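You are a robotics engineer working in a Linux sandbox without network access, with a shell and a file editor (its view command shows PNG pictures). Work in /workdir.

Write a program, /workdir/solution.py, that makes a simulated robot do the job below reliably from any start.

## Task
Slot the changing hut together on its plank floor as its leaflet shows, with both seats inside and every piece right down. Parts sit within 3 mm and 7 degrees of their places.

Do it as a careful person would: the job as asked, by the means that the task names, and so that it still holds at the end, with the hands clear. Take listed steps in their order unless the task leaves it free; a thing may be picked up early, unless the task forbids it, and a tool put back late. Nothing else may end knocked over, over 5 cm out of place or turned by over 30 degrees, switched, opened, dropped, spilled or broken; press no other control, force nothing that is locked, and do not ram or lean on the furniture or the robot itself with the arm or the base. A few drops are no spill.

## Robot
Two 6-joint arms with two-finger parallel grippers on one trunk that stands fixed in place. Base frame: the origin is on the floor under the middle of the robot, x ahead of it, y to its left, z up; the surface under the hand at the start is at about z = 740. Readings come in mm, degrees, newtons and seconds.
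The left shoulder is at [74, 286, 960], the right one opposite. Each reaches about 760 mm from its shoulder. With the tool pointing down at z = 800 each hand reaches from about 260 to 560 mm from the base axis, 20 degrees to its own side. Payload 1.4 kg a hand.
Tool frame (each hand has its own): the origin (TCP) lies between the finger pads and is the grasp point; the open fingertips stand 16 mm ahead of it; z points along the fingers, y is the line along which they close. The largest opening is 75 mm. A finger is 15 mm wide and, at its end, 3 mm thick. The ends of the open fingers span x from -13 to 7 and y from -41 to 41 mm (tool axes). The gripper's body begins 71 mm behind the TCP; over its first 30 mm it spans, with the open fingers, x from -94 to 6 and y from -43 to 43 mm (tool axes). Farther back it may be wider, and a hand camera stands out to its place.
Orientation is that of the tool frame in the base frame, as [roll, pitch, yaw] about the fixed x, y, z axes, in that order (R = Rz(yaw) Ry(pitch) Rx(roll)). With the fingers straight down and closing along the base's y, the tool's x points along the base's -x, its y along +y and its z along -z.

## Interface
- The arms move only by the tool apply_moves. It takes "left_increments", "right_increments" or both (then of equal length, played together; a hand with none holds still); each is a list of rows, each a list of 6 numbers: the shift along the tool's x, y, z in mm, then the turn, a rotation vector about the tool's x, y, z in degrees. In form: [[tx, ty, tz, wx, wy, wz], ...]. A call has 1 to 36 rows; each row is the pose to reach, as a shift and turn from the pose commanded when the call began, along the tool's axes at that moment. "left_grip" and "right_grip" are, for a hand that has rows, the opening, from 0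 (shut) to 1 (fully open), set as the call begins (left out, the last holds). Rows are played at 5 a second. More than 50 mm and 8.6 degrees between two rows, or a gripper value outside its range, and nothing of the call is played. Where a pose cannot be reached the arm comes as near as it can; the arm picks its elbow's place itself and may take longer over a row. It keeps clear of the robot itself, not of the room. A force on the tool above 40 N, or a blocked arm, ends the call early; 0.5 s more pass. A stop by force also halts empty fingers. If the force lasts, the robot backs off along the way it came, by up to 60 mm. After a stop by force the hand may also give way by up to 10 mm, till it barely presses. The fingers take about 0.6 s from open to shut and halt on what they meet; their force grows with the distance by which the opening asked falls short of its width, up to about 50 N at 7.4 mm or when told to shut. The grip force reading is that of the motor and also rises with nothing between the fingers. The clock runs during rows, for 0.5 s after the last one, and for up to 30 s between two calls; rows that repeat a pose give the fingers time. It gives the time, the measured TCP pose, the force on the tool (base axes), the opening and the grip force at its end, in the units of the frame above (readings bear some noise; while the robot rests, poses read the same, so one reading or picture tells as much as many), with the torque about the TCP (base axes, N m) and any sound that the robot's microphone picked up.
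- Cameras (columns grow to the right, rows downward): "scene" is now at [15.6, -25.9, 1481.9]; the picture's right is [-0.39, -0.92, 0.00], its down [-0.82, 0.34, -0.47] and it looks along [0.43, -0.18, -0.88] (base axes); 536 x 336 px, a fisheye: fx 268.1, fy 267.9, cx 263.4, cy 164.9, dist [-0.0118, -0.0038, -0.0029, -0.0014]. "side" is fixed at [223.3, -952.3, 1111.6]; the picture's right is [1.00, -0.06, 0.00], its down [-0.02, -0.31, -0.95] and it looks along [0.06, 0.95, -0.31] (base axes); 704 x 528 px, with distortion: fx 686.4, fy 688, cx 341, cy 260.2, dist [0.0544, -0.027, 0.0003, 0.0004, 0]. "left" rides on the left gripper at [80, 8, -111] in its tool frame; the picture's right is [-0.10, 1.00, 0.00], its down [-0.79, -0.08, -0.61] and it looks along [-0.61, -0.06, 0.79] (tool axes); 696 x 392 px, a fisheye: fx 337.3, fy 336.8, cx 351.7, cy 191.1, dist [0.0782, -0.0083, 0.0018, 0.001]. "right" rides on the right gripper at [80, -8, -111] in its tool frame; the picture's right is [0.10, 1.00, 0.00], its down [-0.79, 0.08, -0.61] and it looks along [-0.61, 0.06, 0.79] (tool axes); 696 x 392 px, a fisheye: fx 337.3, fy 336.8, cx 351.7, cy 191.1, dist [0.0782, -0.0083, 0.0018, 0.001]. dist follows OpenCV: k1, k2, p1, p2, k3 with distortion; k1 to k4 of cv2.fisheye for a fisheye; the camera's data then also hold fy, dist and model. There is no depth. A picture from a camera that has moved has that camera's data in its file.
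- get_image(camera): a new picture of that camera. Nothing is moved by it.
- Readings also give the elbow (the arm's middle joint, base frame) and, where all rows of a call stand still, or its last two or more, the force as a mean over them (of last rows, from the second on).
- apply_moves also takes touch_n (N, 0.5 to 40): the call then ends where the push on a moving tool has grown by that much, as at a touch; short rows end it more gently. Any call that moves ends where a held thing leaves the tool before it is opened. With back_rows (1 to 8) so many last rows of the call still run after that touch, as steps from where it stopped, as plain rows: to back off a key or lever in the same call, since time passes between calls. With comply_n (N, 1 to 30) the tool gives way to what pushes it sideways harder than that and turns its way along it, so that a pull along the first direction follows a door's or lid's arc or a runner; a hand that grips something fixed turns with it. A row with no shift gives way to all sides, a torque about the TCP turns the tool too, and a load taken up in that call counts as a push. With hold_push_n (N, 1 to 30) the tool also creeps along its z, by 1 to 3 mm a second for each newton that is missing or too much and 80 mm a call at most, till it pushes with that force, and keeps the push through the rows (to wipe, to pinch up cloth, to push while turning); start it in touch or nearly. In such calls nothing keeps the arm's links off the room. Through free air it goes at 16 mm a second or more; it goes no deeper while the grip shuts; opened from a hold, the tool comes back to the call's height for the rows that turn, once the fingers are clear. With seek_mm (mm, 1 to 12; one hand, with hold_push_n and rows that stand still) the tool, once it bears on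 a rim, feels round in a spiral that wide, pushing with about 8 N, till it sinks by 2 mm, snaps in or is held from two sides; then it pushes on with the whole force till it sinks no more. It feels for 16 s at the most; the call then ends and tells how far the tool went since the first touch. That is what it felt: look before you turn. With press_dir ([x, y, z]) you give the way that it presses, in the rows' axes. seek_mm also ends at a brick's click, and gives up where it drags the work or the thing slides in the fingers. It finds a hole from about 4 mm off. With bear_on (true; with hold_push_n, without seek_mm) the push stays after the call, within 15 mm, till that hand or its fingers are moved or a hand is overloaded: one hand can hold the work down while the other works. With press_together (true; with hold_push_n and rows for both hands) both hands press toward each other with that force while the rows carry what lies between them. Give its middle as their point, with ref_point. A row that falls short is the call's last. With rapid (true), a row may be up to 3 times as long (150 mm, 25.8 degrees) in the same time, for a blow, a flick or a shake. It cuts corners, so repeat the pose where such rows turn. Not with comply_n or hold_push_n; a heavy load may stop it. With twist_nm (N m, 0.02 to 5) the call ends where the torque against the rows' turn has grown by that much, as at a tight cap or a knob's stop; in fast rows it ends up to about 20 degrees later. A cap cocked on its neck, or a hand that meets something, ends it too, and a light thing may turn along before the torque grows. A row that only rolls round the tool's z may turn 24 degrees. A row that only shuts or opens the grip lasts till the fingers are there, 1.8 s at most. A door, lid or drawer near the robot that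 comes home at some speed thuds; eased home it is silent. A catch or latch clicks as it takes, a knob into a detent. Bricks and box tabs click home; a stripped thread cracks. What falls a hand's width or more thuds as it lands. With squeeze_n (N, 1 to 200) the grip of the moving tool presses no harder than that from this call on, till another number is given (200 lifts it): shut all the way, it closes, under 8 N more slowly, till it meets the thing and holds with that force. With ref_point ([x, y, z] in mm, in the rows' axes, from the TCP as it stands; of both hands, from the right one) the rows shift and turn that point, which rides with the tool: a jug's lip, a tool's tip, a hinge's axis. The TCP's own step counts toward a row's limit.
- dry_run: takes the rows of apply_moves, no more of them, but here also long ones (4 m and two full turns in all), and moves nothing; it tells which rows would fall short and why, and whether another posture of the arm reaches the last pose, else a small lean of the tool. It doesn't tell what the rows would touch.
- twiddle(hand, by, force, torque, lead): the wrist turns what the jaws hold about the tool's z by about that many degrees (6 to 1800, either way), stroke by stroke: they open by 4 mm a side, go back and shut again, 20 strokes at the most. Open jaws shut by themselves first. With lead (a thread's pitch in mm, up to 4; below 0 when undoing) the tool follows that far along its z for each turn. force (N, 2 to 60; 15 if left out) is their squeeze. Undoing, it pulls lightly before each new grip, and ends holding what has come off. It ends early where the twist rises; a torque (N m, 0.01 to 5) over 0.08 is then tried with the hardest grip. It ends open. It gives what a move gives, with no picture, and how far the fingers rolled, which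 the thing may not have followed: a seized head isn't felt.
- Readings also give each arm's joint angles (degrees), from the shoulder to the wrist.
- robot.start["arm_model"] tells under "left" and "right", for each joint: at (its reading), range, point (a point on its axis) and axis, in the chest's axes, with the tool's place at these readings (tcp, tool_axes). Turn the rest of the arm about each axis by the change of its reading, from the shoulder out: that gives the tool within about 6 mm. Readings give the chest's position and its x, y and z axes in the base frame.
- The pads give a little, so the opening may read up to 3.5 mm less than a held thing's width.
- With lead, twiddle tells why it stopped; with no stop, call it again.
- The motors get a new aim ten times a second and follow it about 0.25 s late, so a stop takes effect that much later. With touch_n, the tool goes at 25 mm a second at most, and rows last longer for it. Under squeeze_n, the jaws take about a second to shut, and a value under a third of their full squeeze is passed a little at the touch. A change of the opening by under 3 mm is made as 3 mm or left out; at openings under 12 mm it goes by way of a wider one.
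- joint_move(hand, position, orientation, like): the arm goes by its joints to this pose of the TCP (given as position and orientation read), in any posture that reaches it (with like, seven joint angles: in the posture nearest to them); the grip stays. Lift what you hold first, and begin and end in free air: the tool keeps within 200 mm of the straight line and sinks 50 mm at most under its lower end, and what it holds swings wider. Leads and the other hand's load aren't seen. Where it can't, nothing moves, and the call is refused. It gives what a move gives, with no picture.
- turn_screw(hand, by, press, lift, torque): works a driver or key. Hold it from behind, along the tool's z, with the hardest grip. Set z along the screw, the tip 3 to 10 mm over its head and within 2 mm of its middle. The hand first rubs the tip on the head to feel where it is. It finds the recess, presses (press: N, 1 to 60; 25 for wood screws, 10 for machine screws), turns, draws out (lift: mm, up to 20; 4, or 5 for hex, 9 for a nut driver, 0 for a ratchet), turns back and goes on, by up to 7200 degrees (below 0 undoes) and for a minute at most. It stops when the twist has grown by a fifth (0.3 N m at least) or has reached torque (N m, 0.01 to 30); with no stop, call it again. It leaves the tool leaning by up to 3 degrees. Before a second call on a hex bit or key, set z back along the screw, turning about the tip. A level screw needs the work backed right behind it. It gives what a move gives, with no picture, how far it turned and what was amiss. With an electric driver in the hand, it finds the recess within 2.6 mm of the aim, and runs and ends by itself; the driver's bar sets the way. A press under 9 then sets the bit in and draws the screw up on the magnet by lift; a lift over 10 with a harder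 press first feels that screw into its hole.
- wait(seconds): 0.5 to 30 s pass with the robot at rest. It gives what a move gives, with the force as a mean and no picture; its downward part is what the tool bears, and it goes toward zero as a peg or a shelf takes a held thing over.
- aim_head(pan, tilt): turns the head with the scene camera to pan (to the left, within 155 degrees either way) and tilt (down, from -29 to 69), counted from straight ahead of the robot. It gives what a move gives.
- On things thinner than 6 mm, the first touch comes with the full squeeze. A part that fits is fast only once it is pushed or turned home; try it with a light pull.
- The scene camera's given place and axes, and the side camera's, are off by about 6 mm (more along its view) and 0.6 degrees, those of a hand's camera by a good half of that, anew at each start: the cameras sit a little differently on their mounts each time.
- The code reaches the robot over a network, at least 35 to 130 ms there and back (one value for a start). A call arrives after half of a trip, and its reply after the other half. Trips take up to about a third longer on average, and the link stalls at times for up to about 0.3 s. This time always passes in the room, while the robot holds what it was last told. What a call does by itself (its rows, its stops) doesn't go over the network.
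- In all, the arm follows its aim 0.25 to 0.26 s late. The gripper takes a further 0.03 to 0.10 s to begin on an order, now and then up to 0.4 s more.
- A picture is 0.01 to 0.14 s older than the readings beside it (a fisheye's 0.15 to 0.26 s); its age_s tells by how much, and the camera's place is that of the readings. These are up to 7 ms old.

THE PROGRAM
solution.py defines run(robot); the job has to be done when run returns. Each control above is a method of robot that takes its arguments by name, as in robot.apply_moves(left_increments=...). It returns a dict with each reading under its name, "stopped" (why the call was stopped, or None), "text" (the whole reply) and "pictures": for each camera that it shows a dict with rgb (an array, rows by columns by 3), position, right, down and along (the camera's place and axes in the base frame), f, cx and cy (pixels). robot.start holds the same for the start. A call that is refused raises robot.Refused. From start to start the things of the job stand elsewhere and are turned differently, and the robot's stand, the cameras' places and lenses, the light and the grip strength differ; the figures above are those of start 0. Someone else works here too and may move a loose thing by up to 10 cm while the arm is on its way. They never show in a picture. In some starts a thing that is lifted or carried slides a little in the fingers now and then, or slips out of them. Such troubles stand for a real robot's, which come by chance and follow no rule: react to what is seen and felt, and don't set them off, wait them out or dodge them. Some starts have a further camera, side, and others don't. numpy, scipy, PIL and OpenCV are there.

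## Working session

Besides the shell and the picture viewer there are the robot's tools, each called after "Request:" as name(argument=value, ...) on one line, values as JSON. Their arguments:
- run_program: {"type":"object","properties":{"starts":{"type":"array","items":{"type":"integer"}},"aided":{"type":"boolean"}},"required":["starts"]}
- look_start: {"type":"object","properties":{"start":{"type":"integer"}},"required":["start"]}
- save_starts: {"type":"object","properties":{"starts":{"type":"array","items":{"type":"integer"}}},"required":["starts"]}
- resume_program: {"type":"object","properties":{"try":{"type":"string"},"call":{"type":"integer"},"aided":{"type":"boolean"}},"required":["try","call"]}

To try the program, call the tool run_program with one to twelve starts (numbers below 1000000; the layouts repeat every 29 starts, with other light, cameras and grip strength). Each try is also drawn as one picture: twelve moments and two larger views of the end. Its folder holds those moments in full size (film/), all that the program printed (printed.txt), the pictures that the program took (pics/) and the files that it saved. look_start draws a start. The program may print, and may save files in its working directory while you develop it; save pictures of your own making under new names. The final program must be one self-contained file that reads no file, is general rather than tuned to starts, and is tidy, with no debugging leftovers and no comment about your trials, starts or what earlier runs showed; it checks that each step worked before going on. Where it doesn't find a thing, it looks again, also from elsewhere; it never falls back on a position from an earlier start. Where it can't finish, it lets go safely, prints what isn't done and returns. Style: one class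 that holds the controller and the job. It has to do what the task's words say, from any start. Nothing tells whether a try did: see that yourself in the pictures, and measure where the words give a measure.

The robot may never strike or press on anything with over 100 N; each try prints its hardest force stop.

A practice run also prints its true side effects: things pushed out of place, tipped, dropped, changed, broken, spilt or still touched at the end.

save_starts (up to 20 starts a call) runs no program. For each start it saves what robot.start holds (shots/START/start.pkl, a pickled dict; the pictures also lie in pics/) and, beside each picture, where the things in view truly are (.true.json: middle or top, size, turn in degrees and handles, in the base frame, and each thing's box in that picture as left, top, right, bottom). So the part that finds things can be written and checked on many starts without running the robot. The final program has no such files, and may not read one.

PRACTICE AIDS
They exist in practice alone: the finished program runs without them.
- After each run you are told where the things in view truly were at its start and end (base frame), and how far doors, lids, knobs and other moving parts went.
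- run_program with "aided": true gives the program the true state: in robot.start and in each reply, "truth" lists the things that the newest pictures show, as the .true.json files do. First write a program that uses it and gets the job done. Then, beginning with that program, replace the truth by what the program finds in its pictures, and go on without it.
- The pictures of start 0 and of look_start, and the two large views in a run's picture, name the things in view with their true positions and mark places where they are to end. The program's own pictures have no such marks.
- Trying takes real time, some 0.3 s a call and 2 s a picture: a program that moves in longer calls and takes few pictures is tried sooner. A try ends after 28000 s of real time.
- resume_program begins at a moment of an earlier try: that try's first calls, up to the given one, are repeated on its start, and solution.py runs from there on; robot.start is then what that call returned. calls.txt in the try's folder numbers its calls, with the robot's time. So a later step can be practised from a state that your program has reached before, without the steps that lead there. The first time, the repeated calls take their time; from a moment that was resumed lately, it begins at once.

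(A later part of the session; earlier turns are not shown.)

```bash
cd /workdir; cat dev/src/20_vision.py dev/src/25_seeing.py dev/src/90_run.py
```

```text
    # ------------------------------------------------------------ pictures

    def lens_of(self, camera, picture):
        """A camera's optics, with four rays for each pixel."""
        if camera not in self.lenses:
            height, width = picture["rgb"].shape[:2]
            lens = Record(poly=np.r_[np.asarray(picture["dist"])[3::-1], 1], size=(width, height),
                          focal=np.array([picture["f"], picture["fy"]]), centre=np.array([picture["cx"], picture["cy"]]))
            row, column = np.mgrid[:2 * height, :2 * width]
            pixels = np.stack([column / 2 - .25 + (row % 2 - .5) / 4, row / 2 - .25 - (column % 2 - .5) / 4], -1)
            rays = unproject(lens, pixels).astype("f4")
            lens.ray_x, lens.ray_y = rays[..., 0].copy(), rays[..., 1].copy()
            self.lenses[camera] = lens
        return self.lenses[camera]

    @staticmethod
    def tones(rgb, blur):
        """Brightness and two colour contrasts on a log scale, which light and shade shift but don't stretch."""
        logs = np.log(cv2.GaussianBlur(rgb.astype("f4"), (0, 0), blur) + 25)
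        return logs @ np.array([[.33, 1, .5], [.33, -1, .5], [.33, 0, -1]], "f4")

    @staticmethod
    def slopes(tones):
        return np.stack([cv2.Sobel(tones, -1, 1, 0) / 8, cv2.Sobel(tones, -1, 0, 1) / 8], -1)

    def view_of(self, camera, picture):
        reading = np.eye(4)
        axes = np.array([picture["right"], picture["down"], picture["along"]]).T
        reading[:3, :3], reading[:3, 3] = Rotation.from_matrix(axes).as_matrix(), picture["position"]
        return Record(camera=camera, lens=self.lens_of(camera, picture), rgb=picture["rgb"], reading=reading,
                      tones=self.tones(picture["rgb"], .6), pose=None)

    @staticmethod
    def render(lens, camera_pose, things):
        """Draws (shape, pose) pairs. Gives the picture and, for each ray, 1 / depth and the thing it meets."""
        nearness = np.zeros(lens.ray_x.shape, "f4")
        label = np.zeros(lens.ray_x.shape, "i2")
        colours, owners = [TABLE], [-1]
        to_camera = inv(camera_pose)
        for index, (mesh, pose) in enumerate(things):
            seen = to_camera @ pose
            rims, normals = apply(seen, mesh.rims), mesh.normals @ seen[:3, :3].T
            offsets = (normals * rims[mesh.starts[:-1]]).sum(1)
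            pixels = 2 * project(lens, rims)
            low, high = (f.reduceat(pixels, mesh.starts[:-1]) for f in (np.minimum, np.maximum))
            margin = 3 + (high - low).max(1, keepdims=True) ** 2 / 8000
            low, high = (np.clip(v, 0, 2 * np.array(lens.size)).astype(int) for v in (low - margin, high + margin))
            ahead = np.maximum.reduceat(rims[:, 2], mesh.starts[:-1]) > 5
            upness = mesh.normals @ pose[2, :3]
            shaded = mesh.colours * np.interp(upness, (-1, 0, 1), (.4, .55, 1))[:, None]
            for i in np.flatnonzero((offsets < -1e-3) & ahead & (high > low).all(1)):
                window = np.s_[low[i, 1]:high[i, 1], low[i, 0]:high[i, 0]]
                x, y = lens.ray_x[window], lens.ray_y[window]
                corners = rims[mesh.starts[i]:mesh.starts[i + 1]:4].tolist()
                a, b, c = (normals[i] / offsets[i]).tolist()
                near = a * x + b * y + c
                hit = near > (0 if mesh.opening[i] else nearness[window])
                for (px, py, pz), (qx, qy, qz) in zip(corners, corners[1:] + corners[:1]):
                    hit &= (py * qz - pz * qy) * x + (pz * qx - px * qz) * y <= py * qx - px * qy
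                np.copyto(nearness[window], 0 if mesh.opening[i] else near, where=hit)
                np.copyto(label[window], len(colours), where=hit)
                colours.append(shaded[i])
                owners.append(index)
        image = cv2.resize(np.array(colours).astype("u1")[label], lens.size, interpolation=cv2.INTER_AREA)
        return image, nearness, np.array(owners, "i1")[label]

    @staticmethod
    def profiles(tones, pixels, normals, reach):
        """The change of the tones across edges, from -reach to reach pixels."""
        steps = np.arange(-reach - .5, reach + 1)[None, :, None] * normals[:, None] + pixels[:, None]
        along = normals[:, None, ::-1] * (1, -1)
        lines = sum(cv2.remap(tones, (steps + shift * along).astype("f4"), None, cv2.INTER_LINEAR,
                              borderMode=cv2.BORDER_REPLICATE) for shift in (-1, 0, 1))
        return np.diff(lines, axis=1) / 3

    def edges(self, view, bodies):
        """Points on the drawn edges of the bodies that have a weight, each with the profile it should show."""
        image, nearness, owner = self.render(view.lens, view.pose, [(b.shape, b.pose) for b in bodies])
        tones = self.tones(image, 1.0)
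        slopes = self.slopes(tones)
        xx, xy, yy = (cv2.GaussianBlur((slopes[..., i] * slopes[..., j]).sum(2), (0, 0), 1.0)
                      for i, j in ((0, 0), (0, 1), (1, 1)))
        strength = np.sqrt((slopes ** 2).sum((2, 3)))
        straight = np.hypot(xx - yy, 2 * xy) > .6 * (xx + yy)
        height, width = strength.shape
        cells = (strength * straight)[:height // 4 * 4, :width // 4 * 4].reshape(height // 4, 4, -1, 4)
        cells = cells.swapaxes(1, 2).reshape(height // 4, -1, 16)
        row, column = np.nonzero(cells.max(2) > .02)
        best = cells[row, column].argmax(1)
        row, column = 4 * row + best // 4, 4 * column + best % 4
        keep = (row > 4) & (row < height - 5) & (column > 4) & (column < width - 5)
        row, column = row[keep], column[keep]
        angle = np.arctan2(2 * xy[row, column], (xx - yy)[row, column]) / 2
        normals = np.stack([np.cos(angle), np.sin(angle)], 1)
        dx, dy = np.rint(normals).astype(int).T
        keep = strength[row, column] >= np.maximum(strength[row + dy, column + dx], strength[row - dy, column - dx])
        rows, columns = (np.stack([2 * v[:, None] + offset.ravel() for v, offset in
                                   zip((row, column), np.mgrid[-2:4, -2:4])]))
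        near, owners = nearness[rows, columns], owner[rows, columns]
        body = owners[np.arange(len(row)), near.argmax(1)]
        weights = np.array([b.weight for b in bodies] + [0])
        masks = np.array([b.masks for b in bodies] + [False])
        masked = cv2.dilate(masks[owner[::2, ::2]].astype("u1"), np.ones((11, 11)))[row, column]
        keep &= (weights[body] > 0) & ((masked == 0) | masks[body])
        own = (owners == body[:, None]) & (near > .97 * near.max(1, keepdims=True))
        depth = own.sum(1) / ((near * own).sum(1) + 1e-9)
        pixels, normals, body = np.stack([column, row], 1)[keep].astype(float), normals[keep], body[keep]
        found = Record(body=body, pixels=pixels, normals=normals, weight=weights[body], image=image,
                       points=apply(view.pose, unproject(view.lens, pixels) * depth[keep, None]), expected=None)
        if len(body):
            found.expected = self.profiles(tones, pixels, normals, 3)
            found.slope = np.einsum("nij,nj->ni", slopes[row, column][keep], normals)
        return found

    def matches(self, view, pixels, normals, expected, reach):
        """For each edge and each shift across it: how well its profile fits there, and the exact shift."""
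        windows = np.lib.stride_tricks.sliding_window_view(self.profiles(view.tones, pixels, normals, reach + 4), 7, 1)
        expected = expected * np.hanning(11)[2:-2, None]
        size = norm(expected, axis=(1, 2))[:, None] + 1e-9
        overlap = np.einsum("nsck,nkc->ns", windows, expected) / size
        likeness = overlap / np.sqrt(np.einsum("nsck,nsck->ns", windows, windows) + (.35 * size) ** 2 + .02 ** 2)
        before, peak, after = overlap[:, :-2], overlap[:, 1:-1], overlap[:, 2:]
        quality = np.where((peak >= before) & (peak > after), np.clip(likeness[:, 1:-1], 0, 1) ** 3, 0)
        fraction = np.clip((after - before) / (2 * np.maximum(2 * peak - before - after, 1e-6)), -.5, .5)
        return quality, np.arange(-reach, reach + 1) + fraction

    @staticmethod
    def align(quality, places, rates, weight, state):
        """The change of the unknowns that lays the edges on their matches, heeding ever nearer matches only."""
        change = np.zeros(len(state))
        for width in np.geomspace(.35 * quality.shape[1], .8, 10):
            belief = quality * np.exp(-.5 * ((places - (rates @ change)[:, None]) / width) ** 2)
            total = belief.sum(1)
            trust = weight * total / (total + .08) * belief.max(1) ** .3 / max(width, 1) ** 2
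            information = rates.T @ (rates * trust[:, None]) + np.eye(len(state))
            change = np.linalg.solve(information, rates.T @ (trust * (belief * places).sum(1) / (total + 1e-9)) - state)
        misses = places - (rates @ change)[:, None]
        return change, information, (quality * np.exp(-.5 * (misses / 1.2) ** 2)).max(1)

    @staticmethod
    def motion(view, found, bodies, unknowns):
        """How the edge points move in the picture with each unknown, in pixels for each of its sigmas."""
        to_camera = inv(view.pose)
        seen = apply(to_camera, found.points)
        flow = np.stack([project(view.lens, seen + step) - project(view.lens, seen - step)
                         for step in np.eye(3) / 2], -1) @ to_camera[:3, :3]
        columns = []
        for unknown in unknowns:
            moves = [any(b is m for m in unknown.moves) for b in bodies]
            sign = np.array(moves, float)[found.body] - any(view is m for m in unknown.moves)
            arm = found.points - unknown.pose[:3, 3]
            axes = unknown.pose[:3, :3].T
            shifts = np.concatenate([np.tile(axes, (len(arm), 1, 1)), np.radians(np.cross(axes, arm[:, None]))], 1)
            columns.append(sign[:, None, None] * (flow @ shifts.swapaxes(1, 2)) @ unknown.spread)
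        return np.concatenate(columns, 2)

    def search(self, view, found, motion, state):
        """Tries a grid of larger steps along the least certain directions, refines the best ones, and picks one."""
        odds = found.weight * np.minimum(norm(found.slope, axis=1), .1) ** 2
        chosen = np.random.default_rng(0).choice(len(odds), min(len(odds), 400), False, odds / odds.sum())
        motion, pixels, normals = motion[chosen], found.pixels[chosen], found.normals[chosen]
        _, gains, directions = np.linalg.svd(motion.reshape(-1, motion.shape[2]) / np.sqrt(len(motion)), False)
        gains, directions = gains[:4], directions[:4]
        cell = 2.
        while np.prod(2 * np.floor(3 * gains / cell) + 1) > 9000:
            cell *= 1.1
        counts = np.floor(3 * gains / cell).astype(int)
        grid = np.stack(np.meshgrid(*[np.arange(-n, n + 1) * cell / (g + 1e-9) for n, g in zip(counts, gains)],
                                    indexing="ij"), -1).reshape(-1, len(gains))
        grid = grid[norm(grid, axis=1) <= 3.3]
        steps = grid @ directions
        slopes = self.slopes(self.tones(view.rgb, .9))
        slopes /= np.sqrt((slopes ** 2).sum((2, 3), keepdims=True) + .03 ** 2)
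        field = cv2.GaussianBlur(slopes.reshape(*slopes.shape[:2], 6), (0, 0), cell / 3)
        wanted = (found.slope[chosen, :, None] * normals[:, None]).reshape(-1, 6).astype("f4")
        wanted /= np.sqrt((wanted ** 2).sum(1, keepdims=True) + .03 ** 2)
        spots = np.rint(pixels + np.einsum("nij,hj->hni", motion, steps, optimize=True)).astype(int)
        spots = np.clip(spots, 0, np.array(view.lens.size) - 1)
        scores = np.einsum("hnc,nc->h", field[spots[..., 1], spots[..., 0]], wanted)
        scores *= 1 - .02 * ((steps + state) ** 2).sum(1)
        rates, weight = np.einsum("ni,nij->nj", normals, motion), found.weight[chosen]
        results = []
        while len(results) < 14 and scores.max() > -np.inf:
            best = scores.argmax()
            scores[norm((grid - grid[best]) * gains, axis=1) < 1.5 * cell] = -np.inf
            step = steps[best]
            for reach in (int(cell) + 3, 3):
                matched = self.matches(view, pixels + motion @ step, normals, found.expected[chosen], reach)
                change, _, support = self.align(*matched, rates, weight, state + step)
                step = step + change
            results.append((support.mean() * (1 - .01 * ((step + state) ** 2).sum()), step))
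        return max(results, key=lambda result: result[0])[1]

    def fit(self, views, unknowns, wide=False, passes=(6, 3)):
        """Moves cameras and bodies, within the unknowns' spreads, till the drawing lies on the pictures.

        views are (view, bodies) pairs. Each body is left with the share of its edges that were found (score),
        each unknown with what it has moved (step) and the spread that remains (left).
        """
        ends = np.cumsum([u.spread.shape[1] for u in unknowns])
        state = np.zeros(ends[-1])
        information = np.eye(len(state))

        def advance(change):
            state[:] += change
            for unknown, part in zip(unknowns, np.split(change, ends[:-1])):
                shift = nudged(unknown.pose, unknown.spread @ part) @ inv(unknown.pose)
                for thing in [unknown] + unknown.moves:
                    thing.pose = shift @ thing.pose

        for view, bodies in views[:wide]:
            found = self.edges(view, bodies)
            if len(found.body) > 5:
                advance(self.search(view, found, self.motion(view, found, bodies, unknowns), state))
        for reach in passes:
            sets = [(view, bodies, self.edges(view, bodies)) for view, bodies in views]
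            for view, bodies, found in sets:
                view.drawing = found.image
                for body in bodies:
                    body.score, body.count = 0, 0
            sets = [s for s in sets if len(s[2].body)]
            if not sets:
                break
            rates = np.vstack([np.einsum("ni,nij->nj", f.normals, self.motion(v, f, b, unknowns)) for v, b, f in sets])
            matched = [self.matches(v, f.pixels, f.normals, f.expected, reach) for v, _, f in sets]
            weight = np.concatenate([f.weight for _, _, f in sets])
            change, information, support = self.align(*map(np.vstack, zip(*matched)), rates, weight, state)
            advance(change)
            good = support > .08
            names = np.concatenate([np.array([id(b) for b in bodies])[f.body] for _, bodies, f in sets])
            for body in (b for _, bodies, _ in sets for b in bodies):
                body.count = int((names == id(body)).sum())
                body.score = good[names == id(body)].sum() / max(body.count, 1)
        covariance = inv(information)
        for unknown, part in zip(unknowns, np.split(np.arange(len(state)), ends[:-1])):
            unknown.step = unknown.spread @ state[part]
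            unknown.left = unknown.spread @ np.linalg.cholesky(covariance[np.ix_(part, part)])

    @staticmethod
    def unknown(pose, spread, *moves):
        """A shift and turn along the axes of pose, of these cameras and bodies, with its sigmas."""
        spread = np.asarray(spread, float)
        return Record(pose=pose, spread=np.diag(spread) if spread.ndim == 1 else spread, moves=list(moves))

    # -------------------------------------------------------------- seeing

    def picture(self, camera):
        return self.view_of(camera, self.robot.get_image(camera=camera)["pictures"][camera])

    def find_board(self):
        """Finds the work board in the head's picture. The robot's own beam shows how the camera truly sits."""
        for pan, tilt, turn in (0, 69, 6), (-15, 62, 12), (15, 62, 18):
            self.robot.aim_head(pan=pan, tilt=tilt)
            self.anchor()
            view = self.picture("scene")
            results = []
            for yaw, x, y in product((0, -turn, turn), (360, 440, 520), (-120, -30, 60)):
                view.pose = view.reading
                board, floor = (body(thing.shape, flat(x, y, 762, yaw), 1) for thing in (self.board, self.floor))
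                beam = body(self.beam.shape, SAME, 0, True)
                scene = [(view, [board, floor, beam])]
                self.fit(scene, [self.unknown(board.pose, (20, 20, 2, .2, .2, 1.5), board, floor)], True, (5, 3))
                beam.weight = .5
                self.fit(scene, [self.unknown(board.pose, (15, 15, 1, .1, .1, 1), board, floor),
                                 self.unknown(view.pose, (5, 5, 7, .5, .5, .5), view)], False, (8, 4, 3))
                results.append((self.share([board, floor]), board.pose))
            score, pose = max(results, key=lambda result: result[0])
            if score > .45:
                self.base = self.beam.pose = inv(pose)
                for arm in self.arms:
                    arm.doubt = arm.doubt + np.diag(np.square([0] * 18 + [7] * 3 + [.5] * 3 + [0] * 6))
                    self.update(arm)
                return
        raise Trouble("the work board is not to be seen")

    @staticmethod
    def share(bodies):
        """The share of these bodies' edges that the last fit has found."""
        return sum(b.score * b.count for b in bodies) / max(sum(b.count for b in bodies), 1)

    def find_camera(self, arm):
        """Finds how a hand's camera sits, from the open fingers in its picture."""
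        view = self.picture(arm.name)
        view.pose = arm.mount
        hand = self.hand(SAME, arm.gap)
        for finger in hand[:2]:
            finger.weight = 1
        self.fit([(view, hand)], [self.unknown(SAME, (3, 3, 3, .05, .05, .05), view)], True, (6, 3))
        if min(finger.score for finger in hand[:2]) > .55:
            arm.mount, arm.mounted = view.pose, True

    def look(self, arms, part=None, spread=None, improve=True):
        """Takes a picture with each of these hands, and finds where the hands and, within spread, the piece truly are.

        Gives the views. A piece that is not recognised keeps its pose and no longer counts as seen.
        """
        views = [self.picture(arm.name) for arm in arms]
        hands = {arm.name: self.hand(arm.tool, arm.gap) for arm in self.arms}
        parts = [p for p in self.parts if p.pose is not None]
        bodies = [self.board, self.beam] + parts + [b for hand in hands.values() for b in hand]
        floor = self.floor.pose

        def weigh(scenery, chosen):
            self.board.weight = scenery
            for p in parts:
                p.masks = p is part or not p.seen or self.holder(p) is not None
                p.weight = chosen * (p is part) if p.masks else scenery * (.01 if p.loose else p.trust)

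        places = []
        for arm, view in zip(arms, views):
            weigh(1, 0)
            places.append(self.find_hand(arm, view, bodies, hands[arm.name]))
            for p in parts:
                if places[-1].found and (p.loose or p is self.floor) and p.count > 50 and p.score < .3:
                    p.seen = False
        if part:
            self.find_piece(part, spread, [(view, bodies) for view in views], dict(zip((a.name for a in arms), places)), weigh)
        for arm, view, place in zip(arms, views, places):
            view.found = place.found
            if part and part.seen and arm.part is part:
                arm.hold = inv(place.pose) @ part.pose
            if place.found or part and part.seen:
                self.learn(arm, place.pose, improve and place.found)
            self.update(arm)
        self.carry_along(floor)
        self.lost = any(place.lost for place in places)
        return views

    def find_hand(self, arm, view, bodies, hand):
        """Moves a hand, with its camera and its piece, till the scene lies on its picture. The floor may have slid."""
        view.pose = arm.tool @ arm.mount
        moves, hut = [view] + hand + [arm.part] * bool(arm.part), self.with_riders(self.floor)
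        things, firm = moves + hut, [b for b in bodies if b.weight >= 1]
        before = [thing.pose for thing in things]
        own = np.kron(np.eye(2), arm.tool[:3, :3])
        spread = np.linalg.cholesky(own.T @ self.spread(arm) @ own)
        best = Record(pose=arm.tool, left=spread, moves=moves, found=False, worth=.55, poses=before)
        lost = True
        for scale, slide in (1, .3), (2.5, .3), (1.5, 4):
            place = self.unknown(arm.tool, scale * spread, *moves)
            floor = self.unknown(self.floor.pose, (slide, slide, 0, 0, 0, slide / 4), *hut)
            self.fit([(view, bodies)], [place, floor], True, (6, 3) if norm(spread[:3]) < 5 else (8, 4, 3))
            vars(place).update(found=True, worth=self.share(firm) - .02 * (scale + slide - 1.3),
                               poses=[thing.pose for thing in things])
            lost = lost and place.worth < .42
            if place.worth > best.worth and sum(b.count for b in firm) > 60:
                best = place
            for thing, pose in zip(things, before):
                thing.pose = pose
            if best is place and all(b.score > .6 for b in firm if b.count > 40):
                break
        for thing, pose in zip(things, best.poses):
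            thing.pose = pose
        best.lost = lost and sum(b.count for b in firm) > 120
        return best

    def find_piece(self, part, spread, scenes, places, weigh):
        """Moves a piece till it lies on the pictures: at first alone, then together with the hands."""
        moves, holder = self.with_riders(part), self.holder(part)
        before = [thing.pose for thing in moves]
        for scenery in 0, 1:
            weigh(scenery, 1)
            shift = self.unknown(places[holder.name].pose if holder else part.pose, spread, *moves)
            hands = [self.unknown(p.pose, p.left * (1 + 3 * scenery * p.found), *p.moves) for p in places.values()]
            self.fit(scenes, [shift] + hands, not scenery, (4, 3) if scenery else (7,))
            for place, moved in zip(places.values(), hands):
                place.pose = moved.pose
        part.seen = bool(part.score > .5 and part.count > 12)
        for thing, pose in zip(moves * (not part.seen), before):
            thing.pose = pose

    def on_floor(self, pose):
        return (np.abs(inv(self.floor.pose) @ pose)[:2, 3] < (95, 110)).all()

    def with_riders(self, part):
        """A piece and, if it is the plank floor, all that stands in it."""
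        standing = [p for p in self.steps if part is self.floor and not p.loose and not self.holder(p)]
        return [part] + [p for p in standing if self.on_floor(p.pose)]

    def carry_along(self, before):
        """Moves the places on the plank floor as the floor has moved, and those on a piece as that piece has."""
        after, self.floor.pose = self.floor.pose, before
        shift = after @ inv(before)
        for part in self.steps:
            for place in filter(self.on_floor, part.goals + sum(part.stops, [])):
                place[:] = shift @ place
                if part.host and not part.host.loose:
                    place[:3, 3] = apply(part.host.pose, (0, 0, 48.5))
        self.floor.pose = after

    def patches(self, view, colour):
        """The pixels whose hue is nearer to this colour than to any other of the scene."""
        palette = np.array([colour] + [c for c in PALETTE if c != colour], float)
        shades = self.tones((palette[:, None, None] * np.array([1, .7, .45])[:, None, None]).reshape(-1, 1, 3), .01)
        grey = np.abs(view.drawing - np.array(GREY)).max(2) < 3
        cast = np.median(view.tones[grey], 0) - self.tones(np.array([[GREY]]), 1)[0, 0] if grey.sum() > 500 else 0
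        hues = (view.tones - cast)[..., 1:]
        nearest = np.argmin([((hues - shade) ** 2).sum(2) for shade in shades[:, 0, 1:]], 0)
        return cv2.morphologyEx((nearest < 3).astype("u1"), cv2.MORPH_OPEN, np.ones((2, 2)))

    def ground(self, x, y):
        tops = [top for x0, x1, y0, y1, _, top, _ in GROUND if x0 < x < x1 and y0 < y < y1]
        return 0 if self.on_floor(flat(x, y, 0)) else max(tops)

    def spot(self, part, arm, view):
        """Looks for a loose piece among the patches of its colour, trying each way that it may lie."""
        mask = self.patches(view, part.colour)
        others = [self.board, self.beam] + [p for p in self.parts if p.seen]
        others = [body(b.shape, b.pose) for b in others] + self.hand(arm.tool, arm.gap)
        twins = [(p.shape, p.pose) for p in self.parts if p.colour == part.colour and p.seen]
        known = cv2.dilate((self.render(view.lens, view.pose, twins)[2][::2, ::2] >= 0).astype("u1"), np.ones((15, 15)))
        count, labels, stats, _ = cv2.connectedComponentsWithStats(cv2.dilate(mask * (1 - known), np.ones((7, 7))))
        painted_on = part.shape.rims[np.repeat((part.shape.colours == part.colour).all(1), np.diff(part.shape.starts))]
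        best, most = None, .3
        for label in 1 + np.argsort(-stats[1:, cv2.CC_STAT_AREA])[:8]:
            patch = (labels == label) & (mask > 0)
            if patch.sum() < 60:
                continue
            rays = unproject(view.lens, np.argwhere(patch)[:, ::-1]) @ view.pose[:3, :3].T
            for lie in part.lies:
                level = apply(lie, painted_on).mean(0)
                points = view.pose[:3, 3] + rays * (level[2] - 18 - view.pose[2, 3]) / rays[:, 2:]
                x, y, _ = points.mean(0)
                if not (-300 < x < 200 and -480 < y < 480):
                    continue
                long = np.linalg.eigh(np.cov(points[:, :2].T))[1][:, 1]
                pose = flat(x, y, self.ground(x, y), np.degrees(np.arctan2(long[1], long[0]))) @ frame(-level * (1, 1, 0))
                guess = body(part.shape, pose @ lie, 1)
                size = np.ptp(part.skin[:, 0])
                for spread in (size / 7, size / 7, 2, .1, .1, 6), (2, 2, 2, .5, .5, 2):
                    self.fit([(view, others + [guess])], [self.unknown(guess.pose @ inv(lie), spread, guess)], True, (5, 3))
                drawn = self.patches(Record(tones=self.tones(view.drawing, .6), drawing=view.drawing), part.colour)
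                drawn = (drawn > known) & (cv2.dilate(patch.astype("u1"), np.ones((41, 41))) > 0)
                worth = guess.score * (guess.count > 20) * (drawn & patch).sum() / (drawn | patch).sum()
                if worth > most:
                    best, most = guess.pose, worth
        if best is not None:
            part.pose, part.seen, part.loose = best, True, True

    def survey(self):
        """Finds each piece whose place is not known."""
        for part in self.parts:
            if not part.seen and not self.holder(part):
                self.find(part)

    def find(self, part):
        """Looks for a piece where it was last, then from one lookout after the other, and notes what else turns up."""
        left, right = self.arms
        spots = [(right, -110, -200), (right, -150, -360), (right, -140, -60), (right, -20, -330), (left, -120, 120),
                 (right, 40, -120), (left, 0, 260), (right, -170, -250), (right, -100, -420)]
        spots = [(arm, np.array([x, y, -16])) for arm, x, y in spots] * bool(part.lies)
        if part.pose is not None:
            middle = apply(part.pose, part.skin.mean(0))
            spots = [(arm, middle) for arm in (self.arms if middle[1] > 0 else (right, left))] + spots
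        for (yaws, scale), (arm, point) in product((([0, 30, -30], 1), ([70, -70, 50, -50], 3)), spots):
            spread = (30, 30, .1, .1, .1, 6) if part is self.floor else np.multiply(scale, (3, 3, 2, 2, 2, 3))
            angles = next(self.lookouts(arm, point, yaws, (-10, 5, 20, 35), 220 if part.host else 290), None)
            if angles is None or arm.part:
                continue
            self.fingers(arm, 75)
            self.travel(arm, angles)
            view, = self.look([arm], None if part.pose is None else part, spread)
            for missing in self.steps:
                if view.found and missing.lies and not missing.seen and not self.holder(missing):
                    self.spot(missing, arm, view)
            if part.seen:
                return
        raise Trouble(f"the {part.name} is not to be seen")

def run(robot):
    HutBuilder(robot).build()
```

```bash
cd /workdir; cat dev/trace.py dev/t.sh dev/tr.sh; grep -n "doorway" runs/027_start75/trace.txt | head -40; cat runs/027_start75/printed.txt | head -30
```

```text
# ---- development tracing
import time as _time, pickle as _pickle, copy as _copy, traceback as _tb
np.set_printoptions(precision=1, suppress=True, linewidth=200, floatmode="fixed")
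_T = Record(f=None, log=[], t=0, t0=_time.time(), truth=None, pics=[], depth=0)
def _say(*a):
    print(f"[{_T.t:5.0f}|{_time.time()-_T.t0:4.0f}]", *a, file=_T.f, flush=True)
class _Robot:
    def __init__(s, r): s.r = r; s.start = r.start; s.Refused = r.Refused; s.n = 0
    def __getattr__(s, name):
        def call(**k):
            r = getattr(s.r, name)(**k); s.n += 1
            _T.t = r.get("time", _T.t)
            if r.get("truth"): _T.truth = r["truth"]
            if name == "get_image":
                p = r["pictures"][k["camera"]]
                _T.pics.append(({a: b for a, b in p.items() if a != "rgb"}, cv2.imencode(".png", p["rgb"])[1] if not hasattr(s.r, "mock") else cv2.imencode(".jpg", p["rgb"])[1]))
            else:
                _T.last = r
                _T.log.append(dict(kind="call", n=s.n, name=name, args=k, r={a: b for a, b in r.items() if a not in ("pictures", "truth", "text")}))
                if r.get("stopped") or "out of reach" in r["text"] or "sound" in r["text"]:
                    _say("  !!", s.n, r.get("stopped"), [x for x in r["text"].split("\n") if "reach" in x or "sound" in x])
            return r
        return call
_AK = ("angles", "aim", "gap", "errors", "doubt", "rest_error", "seen", "mount", "hold", "tool")
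def _state(b):
    return dict(base=b.base, parts=[(p.pose, p.loose, p.seen, [g.copy() for g in p.goals]) for p in b.parts],
                arms=[dict({k: getattr(a, k) for k in _AK}, part=[i for i, p in enumerate(b.parts) if p is a.part]) for a in b.arms])
def _wrap(name, after=None, before=None):
    f = getattr(HutBuilder, name)
    def g(self, *a, **k):
        x = before(self, *a, **k) if before else None
        r = f(self, *a, **k)
        if after: after(self, r, x, *a, **k)
        return r
    setattr(HutBuilder, name, g)
def _ang(T):
    yaw, p, r = Rotation.from_matrix(T[:3, :3] @ np.diag([-1, 1, -1])).as_euler("ZYX", degrees=True)
    return f"{T[:3,3]} y{yaw:.0f} p{-p:.0f} r{r:.0f}"
def _b_look(b, arms, part=None, spread=None, improve=True):
    _T.log.append(dict(kind="look", n=b.robot.n, pic=len(_T.pics), state=_state(b), arms=[a.name for a in arms], spread=spread, improve=improve,
                       part=[i for i, p in enumerate(b.parts) if p is part]))
    _T.scores = []
    return [a.tool for a in arms], part and part.pose, [a.hold for a in arms], len(_T.log) - 1
def _a_look(b, views, x, arms, part=None, spread=None, improve=True):
    s = f"  look#{x[3]} c{b.robot.n} " + " ".join(f"{a.name[0]}{'' if v.found else '?'} {sc} {six(inv(t) @ a.tool)}" for a, v, t, sc in zip(arms, views, x[0], _T.scores))
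    if part:
        s += f" | {part.score:.2f}/{part.count}"
        held = [(a, h) for a, h in zip(arms, x[2]) if a.part is part]
        s += f" inhand {six(held[0][0].hold @ inv(held[0][1]))}" if held else f" moved {six(inv(x[1]) @ part.pose)}"
        if getattr(_T, "move", None): s += f" togoal {six(inv(_T.move.goal) @ part.pose)}"
    _say(s)
_wrap("look", _a_look, _b_look)
_wrap("find_hand", lambda b, r, x, *a: _T.scores.append(f"{b.board.score:.2f}/{b.board.count},{b.floor.score:.2f}/{b.floor.count}" + (f",R{b.parts[-2].score:.2f}/{b.parts[-2].count}" if b.parts[-2].weight >= 1 else "")))
def _a_plan(b, m, x, part):
    _T.move = m
    _say(f"PLAN c{b.robot.n} {part.name} {m.arm.name} final={any(m.goal is g for g in part.goals)} cost {m.grip.cost:.1f} w{m.grip.width} from {_ang(part.pose @ m.grip.pose)} to {_ang(m.goal @ m.grip.pose)} ({_time.time()-x:.1f}s)")
_wrap("plan", _a_plan, lambda *a: _time.time())
_wrap("way_to_watch", lambda b, r, x, m: _say("  vantage", r and _ang(b.posture(b.other(m.arm), r[-1]).tool), f"({_time.time()-x:.1f}s)"), lambda *a: _time.time())
_wrap("route", lambda b, r, x, arm, q, *o: o or _say(f"  route {arm.name} ->", _ang(b.posture(arm, q).tool), r and f"top {max(b.posture(arm, a).tool[2,3] for a in r):.0f}", f"({_time.time()-x:.1f}s)"), lambda *a: _time.time())
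def _a_move(tag):
    def f(b, r, x, arm, *a, **k):
        s = f"    {tag} c{b.robot.n} e{arm.angles[2]:.0f} off {difference(b.posture(arm, arm.aim).tool, arm.tool)[:3]} F {np.array(_T.last[arm.name + '_wrist_force'])}"
        if arm.part: s += f" togoal {six(inv(_T.move.goal) @ arm.part.pose)}"
        _say(s)
    return f
_wrap("shake", _a_move("shake"))
_wrap("glide", _a_move("glide"))
_wrap("fingers", lambda b, r, x, arm, gap, **k: gap == 0 and _say(f"  shut c{b.robot.n} gap {arm.gap}"))
_wrap("find_board", lambda b, r, x: _say("floor", six(inv(b.base))))
_wrap("find_camera", lambda b, r, x, arm: _say("mount", arm.name, arm.mounted, arm.mount[:3, 3]))
_wrap("spot", lambda b, r, x, part, arm, view: _say("  spot", part.name, part.seen and six(part.pose)))
_wrap("put", None, lambda b, m, *a: setattr(_T, "move", m))
_wrap("find", None, lambda b, part: _say("FIND", part.name))
_wrap("opening", lambda b, r, x, *a: _say("    opening", r))
def _dev_build(b):
    install = b.install
    def go(part):
        t = _T.t
        if b.sits(part) or hasattr(part, 'hopeless'): return
        try: install(part); _say("DONE", part.name, round(_T.t - t), "floor", six(b.floor.pose))
        except Trouble as e:
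            _say("FAILED", part.name); print("FAILED", part.name)
            part.hopeless = True
            if any(a.part for a in b.arms): raise
    b.install = go
    b.build()
_print, _last = print, [None]
def print(*a, **k):
    if k or str(a) != _last[0]: _print(*a, **k)
    if not k and str(a[0]).startswith("The ") and ": " in a[0]: _say("TROUBLE", a[0])
    if not k: _last[0] = str(a)
def run(robot):
    _T.f = open("trace.txt", "w")
    b = HutBuilder(_Robot(robot))
    try:
        (globals().get("dev_run") or _dev_build)(b)
    finally:
        import resource; _say("END rss", resource.getrusage(resource.RUSAGE_SELF).ru_maxrss // 1024)
        _pickle.dump(dict(log=_T.log, pics=_T.pics, start={k: v for k, v in robot.start.items()}, end=_state(b)), open("log.pkl", "wb"))
_wrap("grasp", None, lambda b, m: (setattr(_T, "move", m), hasattr(m, "goal") or (setattr(m, "goal", m.source), _say("PULL", _ang(m.source @ m.grip.pose)))))
_wrap("get_bearings", None, lambda b: _say("BEARINGS"))
_wrap("centre", None, lambda b, *a: _say("  centre"))
#!/bin/sh
# t.sh RUN T0 T1 [DROP]: a compact trace between two sim times
awk -v a=$2 -v b=$3 '{t=substr($0,2,5)+0} t>=a&&t<=b' /workdir/runs/$1/trace.txt | grep -v -E "opening|${4:-vantage|route}" | sed -E 's/^\[ *([0-9]+)\|[ 0-9]*\]/\1/; s/  +/ /g; s/\[ /[/g; s/ ([lr]\??) ([0-9.\/,R]+) \[[^]]*\]/ \1 \2/g; s/ F \[[^]]*\]//; s/ \([0-9.]+s\)//; s/-0\.0/0/g; s/\b0\.0\b/0/g; s/\b0\././g' | cut -c1-${5:-190}
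#!/bin/sh
# tr.sh RUN FROM TO: a compact piece of a trace, between two patterns
awk "/$2/{p=1} p{print} p&&/$3/{exit}" /workdir/runs/$1/trace.txt | grep -v "opening" | sed -E 's/^\[ *([0-9]+)\|[ 0-9]*\]/\1/; s/  +/ /g; s/\[ /[/g; s/ ([lr]\??) ([0-9.\/,R]+) \[[^]]*\]/ \1 \2/g' | cut -c1-${4:-230}
174:[  569|1169] PLAN c218 doorway wall right final=True cost 2.0 w3 from [  68.0 -225.0   60.0] y90 p10 r0 to [-9.1 19.9 73.0] y90 p10 r-0 (3.6s)
205:[  653|1414] TROUBLE The doorway wall: it does not sit right.
206:[  653|1429] PLAN c249 doorway wall right final=True cost 1.9 w3 from [-8.4 30.4 68.5] y90 p18 r-0 to [-8.7 30.2 66.0] y90 p20 r-0 (14.7s)
227:[  730|1679] TROUBLE The doorway wall: it does not sit right.
228:[  730|1694] PLAN c278 doorway wall right final=True cost 3.0 w3 from [-7.2 27.6 73.4] y90 p17 r-1 to [-7.9 30.5 73.0] y90 p20 r0 (15.0s)
249:[  792|1894] TROUBLE The doorway wall: it does not sit right.
250:[  792|1908] PLAN c298 doorway wall right final=True cost 3.5 w3 from [-6.4 20.6 83.6] y90 p9 r-1 to [-7.3 31.1 80.0] y90 p10 r0 (13.3s)
287:[  897|2198] TROUBLE The doorway wall: it does not sit right.
288:[  897|2198] FAILED doorway wall
The doorway wall: it does not sit right.
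FAILED doorway wall
The flag: it does not sit right.
Not in place: doorway wall.
```

```bash
cd /workdir; sed -n 174,288p runs/027_start75/trace.txt | grep -v opening | sed -E 's/^\[ *([0-9]+)\|[ 0-9]*\]/\1/; s/  +/ /g; s/\[ /[/g; s/ ([lr]\??) ([0-9.\/,R]+) \[[^]]*\]/ \1 \2/g; s/-0\.0/0/g' | cut -c1-210
```

```text
569 PLAN c218 doorway wall right final=True cost 2.0 w3 from [68.0 -225.0 60.0] y90 p10 r0 to [-9.1 19.9 73.0] y90 p10 r-0 (3.6s)
574 route right -> [68.0 -235.4 119.1] y90 p10 r-0 top 131 (0.0s)
577 look#189 c221 r 1.00/301,0.99/171 | 0.77/137 moved [0 -0.8 0.0 -0.5 0 -0.2] togoal [-244.9 -78.9 -13.0 -0.5 0 -0.1]
580 glide c222 e103 off [-1.9 -0.4 -1.5] F [-0.2 -0.5 -0.1]
583 glide c223 e105 off [-1.2 -0.3 -0.6] F [-2.1 -0.5 0.3]
587 shut c224 gap 2.8
588 shut c225 gap 2.2
591 glide c227 e102 off [-2.1 -0.4 -3.1] F [0.9 -0.2 -0.2] togoal [-245.3 -75.1 11.9 0.2 0 0.0]
591 route right -> [-9.7 19.7 172.5] y90 p10 r-0 top 241 (0.2s)
596 vantage None (1.5s)
596 look#197 c229 r 0.97/309,0.95/300 | 0.65/153 inhand [-0.3 -0.1 -2.1 0.1 1.1 0.1] togoal [-3.0 2.0 101.2 0.6 1.6 0.4]
600 glide c230 e87 off [-0.8 -0.5 -2.9] F [1.4 1.0 0.2] togoal [-0.9 1.2 95.2 0.3 0.3 0.2]
604 glide c231 e93 off [-1.0 0.3 -0.8] F [-1.0 -2.1 -1.4] togoal [0.1 1.1 64.2 0.1 0.1 0.2]
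609 shake c232 e94 off [-0.2 -0.2 -1.4] F [1.1 1.4 -0.4] togoal [-0.5 0.4 56.7 0.1 0.2 -0.1]
609 look#201 c233 r 0.95/298,0.98/423 | 0.66/147 inhand [-0.1 0.1 1.5 0.5 0.7 -0.2] togoal [-1.3 -0.7 55.2 -0.5 1.0 0]
612 glide c234 e94 off [0.3 0.2 -0.3] F [2.2 2.3 1.6] togoal [-0.3 -0.6 52.9 -0.2 0.4 0.1]
615 glide c235 e97 off [0.4 -1.3 8.6] F [-1.6 -1.2 2.3] togoal [-2.0 -1.3 35.8 -0.7 0.6 0]
620 shake c236 e99 off [-0.7 0.1 -1.1] F [-0.7 -1.7 -1.1] togoal [-0.2 0.5 19.0 -0.1 0.2 0.2]
620 look#205 c237 r 0.95/258,0.99/512 | 0.80/145 inhand [0.2 -0.1 -1.1 -0.1 -0.3 0.1] togoal [-1.1 0.0 20.0 0.3 -0.1 0]
627 shake c238 e101 off [0.8 -0.9 7.8] F [1.3 0.7 4.2] togoal [-1.2 -1.2 1.9 -0.4 0.2 -0.4]
627 look#207 c239 r 0.93/180,0.98/625 | 0.82/136 inhand [-0.6 0 0.3 -0.3 0.7 0.0] togoal [-1.2 -0.5 2.2 -0.2 1.1 -0.2]
634 shake c240 e102 off [0.5 -0.8 8.3] F [0.4 0.3 4.0] togoal [-1.7 -1.4 2.5 -0.8 0.7 -0.2]
634 look#209 c241 r 0.92/184,0.99/597 | 0.75/142 inhand [0.2 0 -0.1 0.0 0.1 0.0] togoal [-1.1 -0.9 2.7 -0.8 0.8 -0.1]
640 shake c242 e102 off [0.3 -0.5 10.6] F [-1.2 -0.1 6.1] togoal [-1.4 -1.3 1.8 -0.9 0.8 -0.2]
640 look#211 c243 r 0.93/179,0.99/617 | 0.78/139 inhand [-0.4 0.0 1.0 0.0 0.4 0.1] togoal [-0.7 -1.2 1.0 -1.0 1.1 -0.3]
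647 shake c244 e103 off [0.2 0.4 12.5] F [-1.3 -0.1 6.9] togoal [-0.1 -1.4 0.7 -1.0 0.4 -0.2]
647 look#213 c245 r 0.91/188,0.99/618 | 0.73/139 inhand [0.6 0 -0.6 0 0.6 -0.1] togoal [-1.5 -1.4 1.5 -1.1 1.0 -0.1]
653 glide c248 e98 off [-0.8 -1.0 -3.5] F [3.1 2.9 0.3]
653 look#217 c249 r 0.96/218,0.96/450 | 0.90/93 moved [-0.2 0.9 1.2 0.7 0.5 -0.1] togoal [-1.6 -0.8 3.4 -0.4 1.6 -0.1]
653 TROUBLE The doorway wall: it does not sit right.
653 PLAN c249 doorway wall right final=True cost 1.9 w3 from [-8.4 30.4 68.5] y90 p18 r-0 to [-8.7 30.2 66.0] y90 p20 r-0 (14.7s)
668 route right -> [-8.9 11.4 125.4] y90 p18 r-0 top 131 (0.1s)
670 look#220 c252 r 0.96/249,0.99/379 | 0.95/86 moved [-0.1 0.1 0.0 0 0 -0.1] togoal [-1.6 -0.8 3.4 -0.5 1.5 -0.1]
674 glide c253 e105 off [-1.6 -1.0 -0.1] F [-1.2 0.0 0.2]
676 glide c254 e106 off [-1.4 0.1 -0.6] F [-1.1 -0.5 -0.2]
679 shut c255 gap 2.4
680 shut c256 gap 2.4
680 vantage [10.3 226.5 183.0] y-55 p40 r0 (1.6s)
687 look#227 c260 l 1.00/147,0.96/371 r 0.92/195,0.97/512 | 0.78/194 inhand [1.4 -0.1 1.0 0.2 0.9 -0.1] togoal [-4.5 -0.4 2.7 -0.4 2.4 -0.1]
694 shake c261 e107 off [0.7 -3.0 6.3] F [0.2 0.3 3.3] togoal [-4.0 -1.2 0.8 -0.6 0.9 -0.2]
694 look#229 c263 l 1.00/147,0.94/356 r 0.94/199,0.95/514 | 0.83/187 inhand [0.4 0.0 0 -0.2 1.3 0] togoal [-5.3 -0.7 2.3 -0.4 2.4 0.0]
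702 shake c264 e108 off [0.8 -0.9 6.5] F [-0.5 -0.6 5.0] togoal [-1.5 -1.3 0.8 -0.4 0.5 -0.1]
702 look#231 c266 l 1.00/141,0.94/362 r 0.93/208,0.92/492 | 0.91/208 inhand [-1.0 0.1 1.4 0.2 1.3 0.1] togoal [-1.9 -0.9 -0.1 -0.4 1.6 -0.4]
709 shake c267 e109 off [0.4 0.0 7.8] F [-1.1 -0.6 4.5] togoal [-0.1 -0.6 -1.2 -0.3 0.1 -0.3]
709 look#233 c269 l 1.00/144,0.95/351 r 0.94/205,0.91/478 | 0.89/199 inhand [1.0 0.0 -0.2 -0.1 2.4 -0.2] togoal [-5.1 -0.6 0.2 -0.2 2.4 -0.1]
716 shake c270 e111 off [-0.2 -1.2 10.3] F [-2.0 -2.2 6.3] togoal [-1.8 -0.1 -1.4 -0.4 0.5 -0.2]
716 look#235 c272 l 1.00/145,0.94/345 r 0.93/209,0.93/450 | 0.71/163 inhand [1.6 -0.1 -1.0 -0.2 2.6 -0.4] togoal [-8.0 -0.9 0.5 -0.4 3.2 0.1]
723 glide c275 e109 off [-2.4 -0.2 -3.6] F [-1.7 -0.5 -0.5]
723 look#239 c277 l 1.00/142,0.91/370 r 0.95/202,0.96/336 | 0.88/145 moved [1.2 -0.1 1.1 -0.3 -0.4 -0.5] togoal [-6.4 -1.5 2.0 -0.8 2.8 -0.4]
730 TROUBLE The doorway wall: it does not sit right.
730 PLAN c278 doorway wall right final=True cost 3.0 w3 from [-7.2 27.6 73.4] y90 p17 r-1 to [-7.9 30.5 73.0] y90 p20 r0 (15.0s)
745 route right -> [-8.1 9.9 130.8] y90 p17 r-1 top 131 (0.0s)
747 look#243 c281 r 0.96/231,0.97/377 | 0.96/79 moved [0.1 0.4 0.1 0.0 0 0.3] togoal [-6.4 -1.4 2.1 -0.8 2.8 -0.1]
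750 glide c282 e105 off [-0.9 -1.7 -0.9] F [0.3 0.1 -0.4]
753 glide c283 e105 off [0.1 -0.9 -0.5] F [-1.1 -1.3 -0.7]
756 shut c284 gap 2.4
757 shut c285 gap 2.4
757 vantage None (1.5s)
757 look#248 c286 r 0.92/191,0.99/537 | 0.79/133 inhand [-1.8 0.0 1.1 0.2 0.7 -0.2] togoal [-5.6 -1.7 2.0 -1.2 3.6 0.2]
766 shake c287 e107 off [0.7 -2.0 5.2] F [1.9 0.9 4.0] togoal [-3.1 -1.5 -0.4 -0.6 0.8 -0.1]
766 look#250 c288 r 0.95/196,0.95/506 | 0.87/135 inhand [-0.1 0.0 -0.3 0.1 3.0 0.0] togoal [-5.9 -1.4 1.7 -0.6 3.9 0.0]
772 shake c289 e109 off [0.6 -1.4 5.1] F [1.8 0.4 3.8] togoal [-2.5 -1.3 -0.5 -0.6 0.8 0]
772 look#252 c290 r 0.94/203,0.94/488 | 0.91/152 inhand [1.4 -0.2 -2.4 -0.1 3.0 0.0] togoal [-8.0 -1.1 2.8 -0.5 3.8 0.1]
779 shake c291 e112 off [-0.1 -2.1 9.1] F [-3.0 -3.2 5.9] togoal [-3.0 -0.3 0.5 -0.5 0.7 -0.2]
779 look#254 c292 r 0.94/211,0.94/450 | 0.79/149 inhand [0.9 -0.1 -1.4 -0.2 2.6 -0.1] togoal [-9.9 -1.2 3.1 -0.3 3.3 -0.2]
786 shake c293 e114 off [0.9 -5.0 12.4] F [-2.8 -4.2 8.2] togoal [-6.1 -1.0 0.9 -0.3 0.9 -0.4]
786 look#256 c294 r 0.94/198,0.94/425 | 0.64/160 inhand [0.9 0.0 -0.5 -0.1 2.4 -0.3] togoal [-11.8 -1.2 2.7 -0.3 3.3 -0.3]
792 glide c297 e111 off [-2.1 0.5 -2.8] F [-0.5 -0.4 -0.3]
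792 look#260 c298 r 0.94/195,0.94/315 | 0.95/73 moved [-0.3 0 1.0 -0.4 -2.0 0] togoal [-12.4 -1.8 4.4 -0.7 1.4 -0.3]
792 TROUBLE The doorway wall: it does not sit right.
792 PLAN c298 doorway wall right final=True cost 3.5 w3 from [-6.4 20.6 83.6] y90 p9 r-1 to [-7.3 31.1 80.0] y90 p10 r0 (13.3s)
806 route right -> [-7.2 11.6 143.0] y90 p9 r-1 top 143 (0.2s)
809 look#263 c301 r 0.85/236,0.97/442 | 0.88/96 moved [0.0 0.7 0.0 -0.1 -0.1 -0.2] togoal [-12.5 -1.7 4.4 -0.8 1.3 -0.5]
812 glide c302 e97 off [-0.8 0.3 0] F [-1.5 -1.3 -0.5]
815 glide c303 e98 off [0.2 -0.4 -0.8] F [-1.3 -0.6 -1.0]
818 shut c304 gap 2.4
819 shut c305 gap 2.4
819 vantage None (2.0s)
819 look#268 c306 r 0.93/200,0.98/616 | 0.77/109 inhand [7.7 -0.3 0.1 -0.3 -1.2 0.1] togoal [-18.5 -1.0 2.8 -0.8 0.1 -0.5]
826 glide c308 e84 off [-0.5 -0.5 -3.6] F [-1.3 -1.6 -1.7] togoal [-19.3 -0.2 94.3 -0.5 0.4 -0.5]
828 glide c309 e79 off [-0.8 -0.8 -1.1] F [-3.7 -3.2 -2.9] togoal [-1.0 1.2 96.9 0.2 0.1 -0.1]
832 glide c310 e85 off [-0.2 -0.4 -0.5] F [-1.7 -0.7 0.1] togoal [-0.7 0.6 64.6 0.3 0.2 -0.1]
838 shake c311 e86 off [-0.5 -0.1 -1.5] F [0.0 1.2 -0.4] togoal [-0.4 0.5 56.7 0.0 0.2 0.1]
838 look#274 c312 r 0.95/343,0.98/378 | 0.65/116 inhand [1.9 0.2 -0.3 0.1 0.7 0.1] togoal [-2.6 0.8 57.4 0.1 1.0 0.0]
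840 glide c313 e87 off [0 0.1 -0.6] F [0.7 -0.7 0.5] togoal [-0.2 0.1 52.5 0.1 0.2 0.1]
843 glide c314 e91 off [-0.6 0.3 0.0] F [-0.4 0.8 -0.1] togoal [0.2 0.5 27.1 0.0 0.1 0.2]
849 shake c315 e92 off [-0.5 -0.6 -2.4] F [-0.1 -0.6 -0.8] togoal [-1.1 0.8 17.9 0.2 0.3 -0.1]
849 look#278 c316 r 0.95/304,1.00/460 | 0.67/116 inhand [1.2 -0.1 -0.5 -0.6 5.4 -0.3] togoal [-9.6 1.1 22.4 0.7 5.9 0.4]
852 glide c318 e89 off [-0.7 -0.8 -2.9] F [1.4 2.3 -0.1] togoal [-10.9 2.2 42.0 1.0 6.2 0.4]
854 glide c319 e93 off [-0.5 -0.5 -3.2] F [1.5 1.2 -1.5] togoal [-1.2 1.1 50.2 0.4 0.5 0.1]
854 look#282 c320 r 0.96/336,0.97/340 | 0.62/113 inhand [-2.2 0.1 0.0 0.1 -0.8 -0.1] togoal [2.3 1.0 49.7 0.4 -0.5 0.3]
857 glide c321 e92 off [-1.0 -1.1 -0.8] F [-2.3 -2.5 -2.0] togoal [1.0 0.5 52.3 0.2 0.2 0.2]
860 glide c322 e95 off [0.1 -0.3 -0.4] F [-1.0 -1.3 -0.8] togoal [1.9 -0.6 26.7 0.1 0.1 0.2]
864 shake c323 e96 off [-1.3 -0.5 -1.1] F [-0.4 -0.4 0.7] togoal [1.5 0.9 19.2 0.2 0.3 0.0]
864 look#286 c324 r 0.95/295,0.99/407 | 0.70/105 inhand [0.8 0.0 0.1 0.4 -0.2 0] togoal [0.4 0 18.7 -0.2 0.0 -0.1]
871 shake c325 e98 off [0.9 2.4 7.6] F [-0.4 -0.1 4.6] togoal [2.8 -1.7 1.4 -0.5 -0.3 -0.1]
871 look#288 c326 r 0.93/228,0.98/438 | 0.66/110 inhand [0.3 0 1.2 0.2 4.5 0.3] togoal [-2.7 -0.8 4.7 -0.9 4.3 -0.3]
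877 shake c327 e102 off [0.4 1.5 7.2] F [-0.2 0.4 4.7] togoal [1.7 -0.9 1.2 -0.4 -0.1 0.0]
877 look#290 c328 r 0.92/207,1.00/404 | 0.72/109 inhand [0.4 0.0 -0.3 0.0 2.4 0.1] togoal [-1.6 -1.0 2.6 -0.3 2.4 0.1]
884 shake c329 e104 off [0.6 2.8 9.6] F [-0.8 -0.6 4.5] togoal [3.3 -1.5 0.3 -0.6 -0.4 0.1]
884 look#292 c330 r 0.93/204,1.00/393 | 0.75/106 inhand [1.0 -0.2 -1.5 -0.3 2.7 0] togoal [-1.8 -1.3 2.8 -0.2 2.2 0.1]
890 shake c331 e107 off [0.3 1.5 12.7] F [1.2 0.0 8.1] togoal [1.6 -1.4 0.6 -0.7 -0.1 0.0]
890 look#294 c332 r 0.92/208,1.00/392 | 0.75/110 inhand [2.3 -0.1 -2.4 0.0 3.8 -0.4] togoal [-6.8 -1.8 5.1 -0.9 3.8 0.3]
897 glide c335 e104 off [-1.4 -1.4 -3.7] F [1.9 1.8 -1.3]
897 look#298 c336 r 0.95/257,0.98/294 | 0.87/69 moved [-0.7 0.8 -0.2 0.5 -4.2 -0.5] togoal [-7.1 -1.3 5.5 -0.4 -0.4 -0.1]
897 TROUBLE The doorway wall: it does not sit right.
897 FAILED doorway wall
```

```bash
cd /workdir; cat dev/vis.py | head -60; python dev/vis.py 027_start75 189r 197r 201r 217r -d
```

```text
# vis.py RUN look#[l|r][:x0,y0,x1,y1] ... : pictures of looks, re-fitted, beside the drawing
import sys,os,pickle
os.environ['OMP_NUM_THREADS']='1'
exec(open('/workdir/dev/final.py').read())
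np.set_printoptions(precision=1, suppress=True, linewidth=200, floatmode="fixed")
def load(run): return pickle.load(open(f'/workdir/runs/{run}/log.pkl','rb'))
def restore(L,i):
    e=L['log'][i]; pics=iter(L['pics'][e['pic']:])
    def get_image(camera):
        d,png=next(pics); return dict(pictures={camera:dict(d,rgb=cv2.imdecode(png,1))})
    b=HutBuilder(Record(start=L['start'],get_image=get_image)); s=e['state']
    b.base=b.beam.pose=s['base']
    old=len(s['parts'])<len(b.parts)
    for p,(pose,loose,*m) in zip(b.parts[old:],s['parts']):
        p.pose,p.loose=pose,loose; p.seen=m[0] if m else pose is not None
        if m: p.goals=m[1]
    e=dict(e,part=[i+old for i in e['part']])
    for a,d in zip(b.arms,s['arms']):
        vars(a).update(d); a.part=b.parts[d['part'][0]+old] if d['part'] else None
    return b,e
def relook(L,i):
    b,e=restore(L,i)
    arms=[b.arms[n=='right'] for n in e['arms']]
    return b,b.look(arms,b.parts[e['part'][0]] if e['part'] else None,e['spread'],e['improve'])
if __name__=='__main__':
    L=load(sys.argv[1]); rows=[]; both='-d' in sys.argv
    for a in [x for x in sys.argv[2:] if x[0]!='-']:
        a,_,crop=a.partition(':'); cam=a[-1]; i=int(a[:-1])
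        if both:
            b,views=relook(L,i); v=[v for v in views if v.camera[0]==cam][0]; ims=[v.rgb,v.drawing]
        else:
            e=L['log'][i]; ims=[cv2.imdecode(L['pics'][e['pic']+[n[0] for n in e['arms']].index(cam)][1],1)]
        for im in ims:
            if crop: x0,y0,x1,y1=map(int,crop.split(',')); im=cv2.resize(im[y0:y1,x0:x1],(696,392),interpolation=cv2.INTER_CUBIC)
            im=im.copy(); cv2.putText(im,a,(4,14),0,.5,(255,255,0)); rows.append(im)
    if len(rows)%2: rows.append(rows[0]*0)
    cv2.imwrite('/tmp/v.png',np.vstack([np.hstack(rows[i:i+2]) for i in range(0,len(rows),2)])[...,::-1])
```

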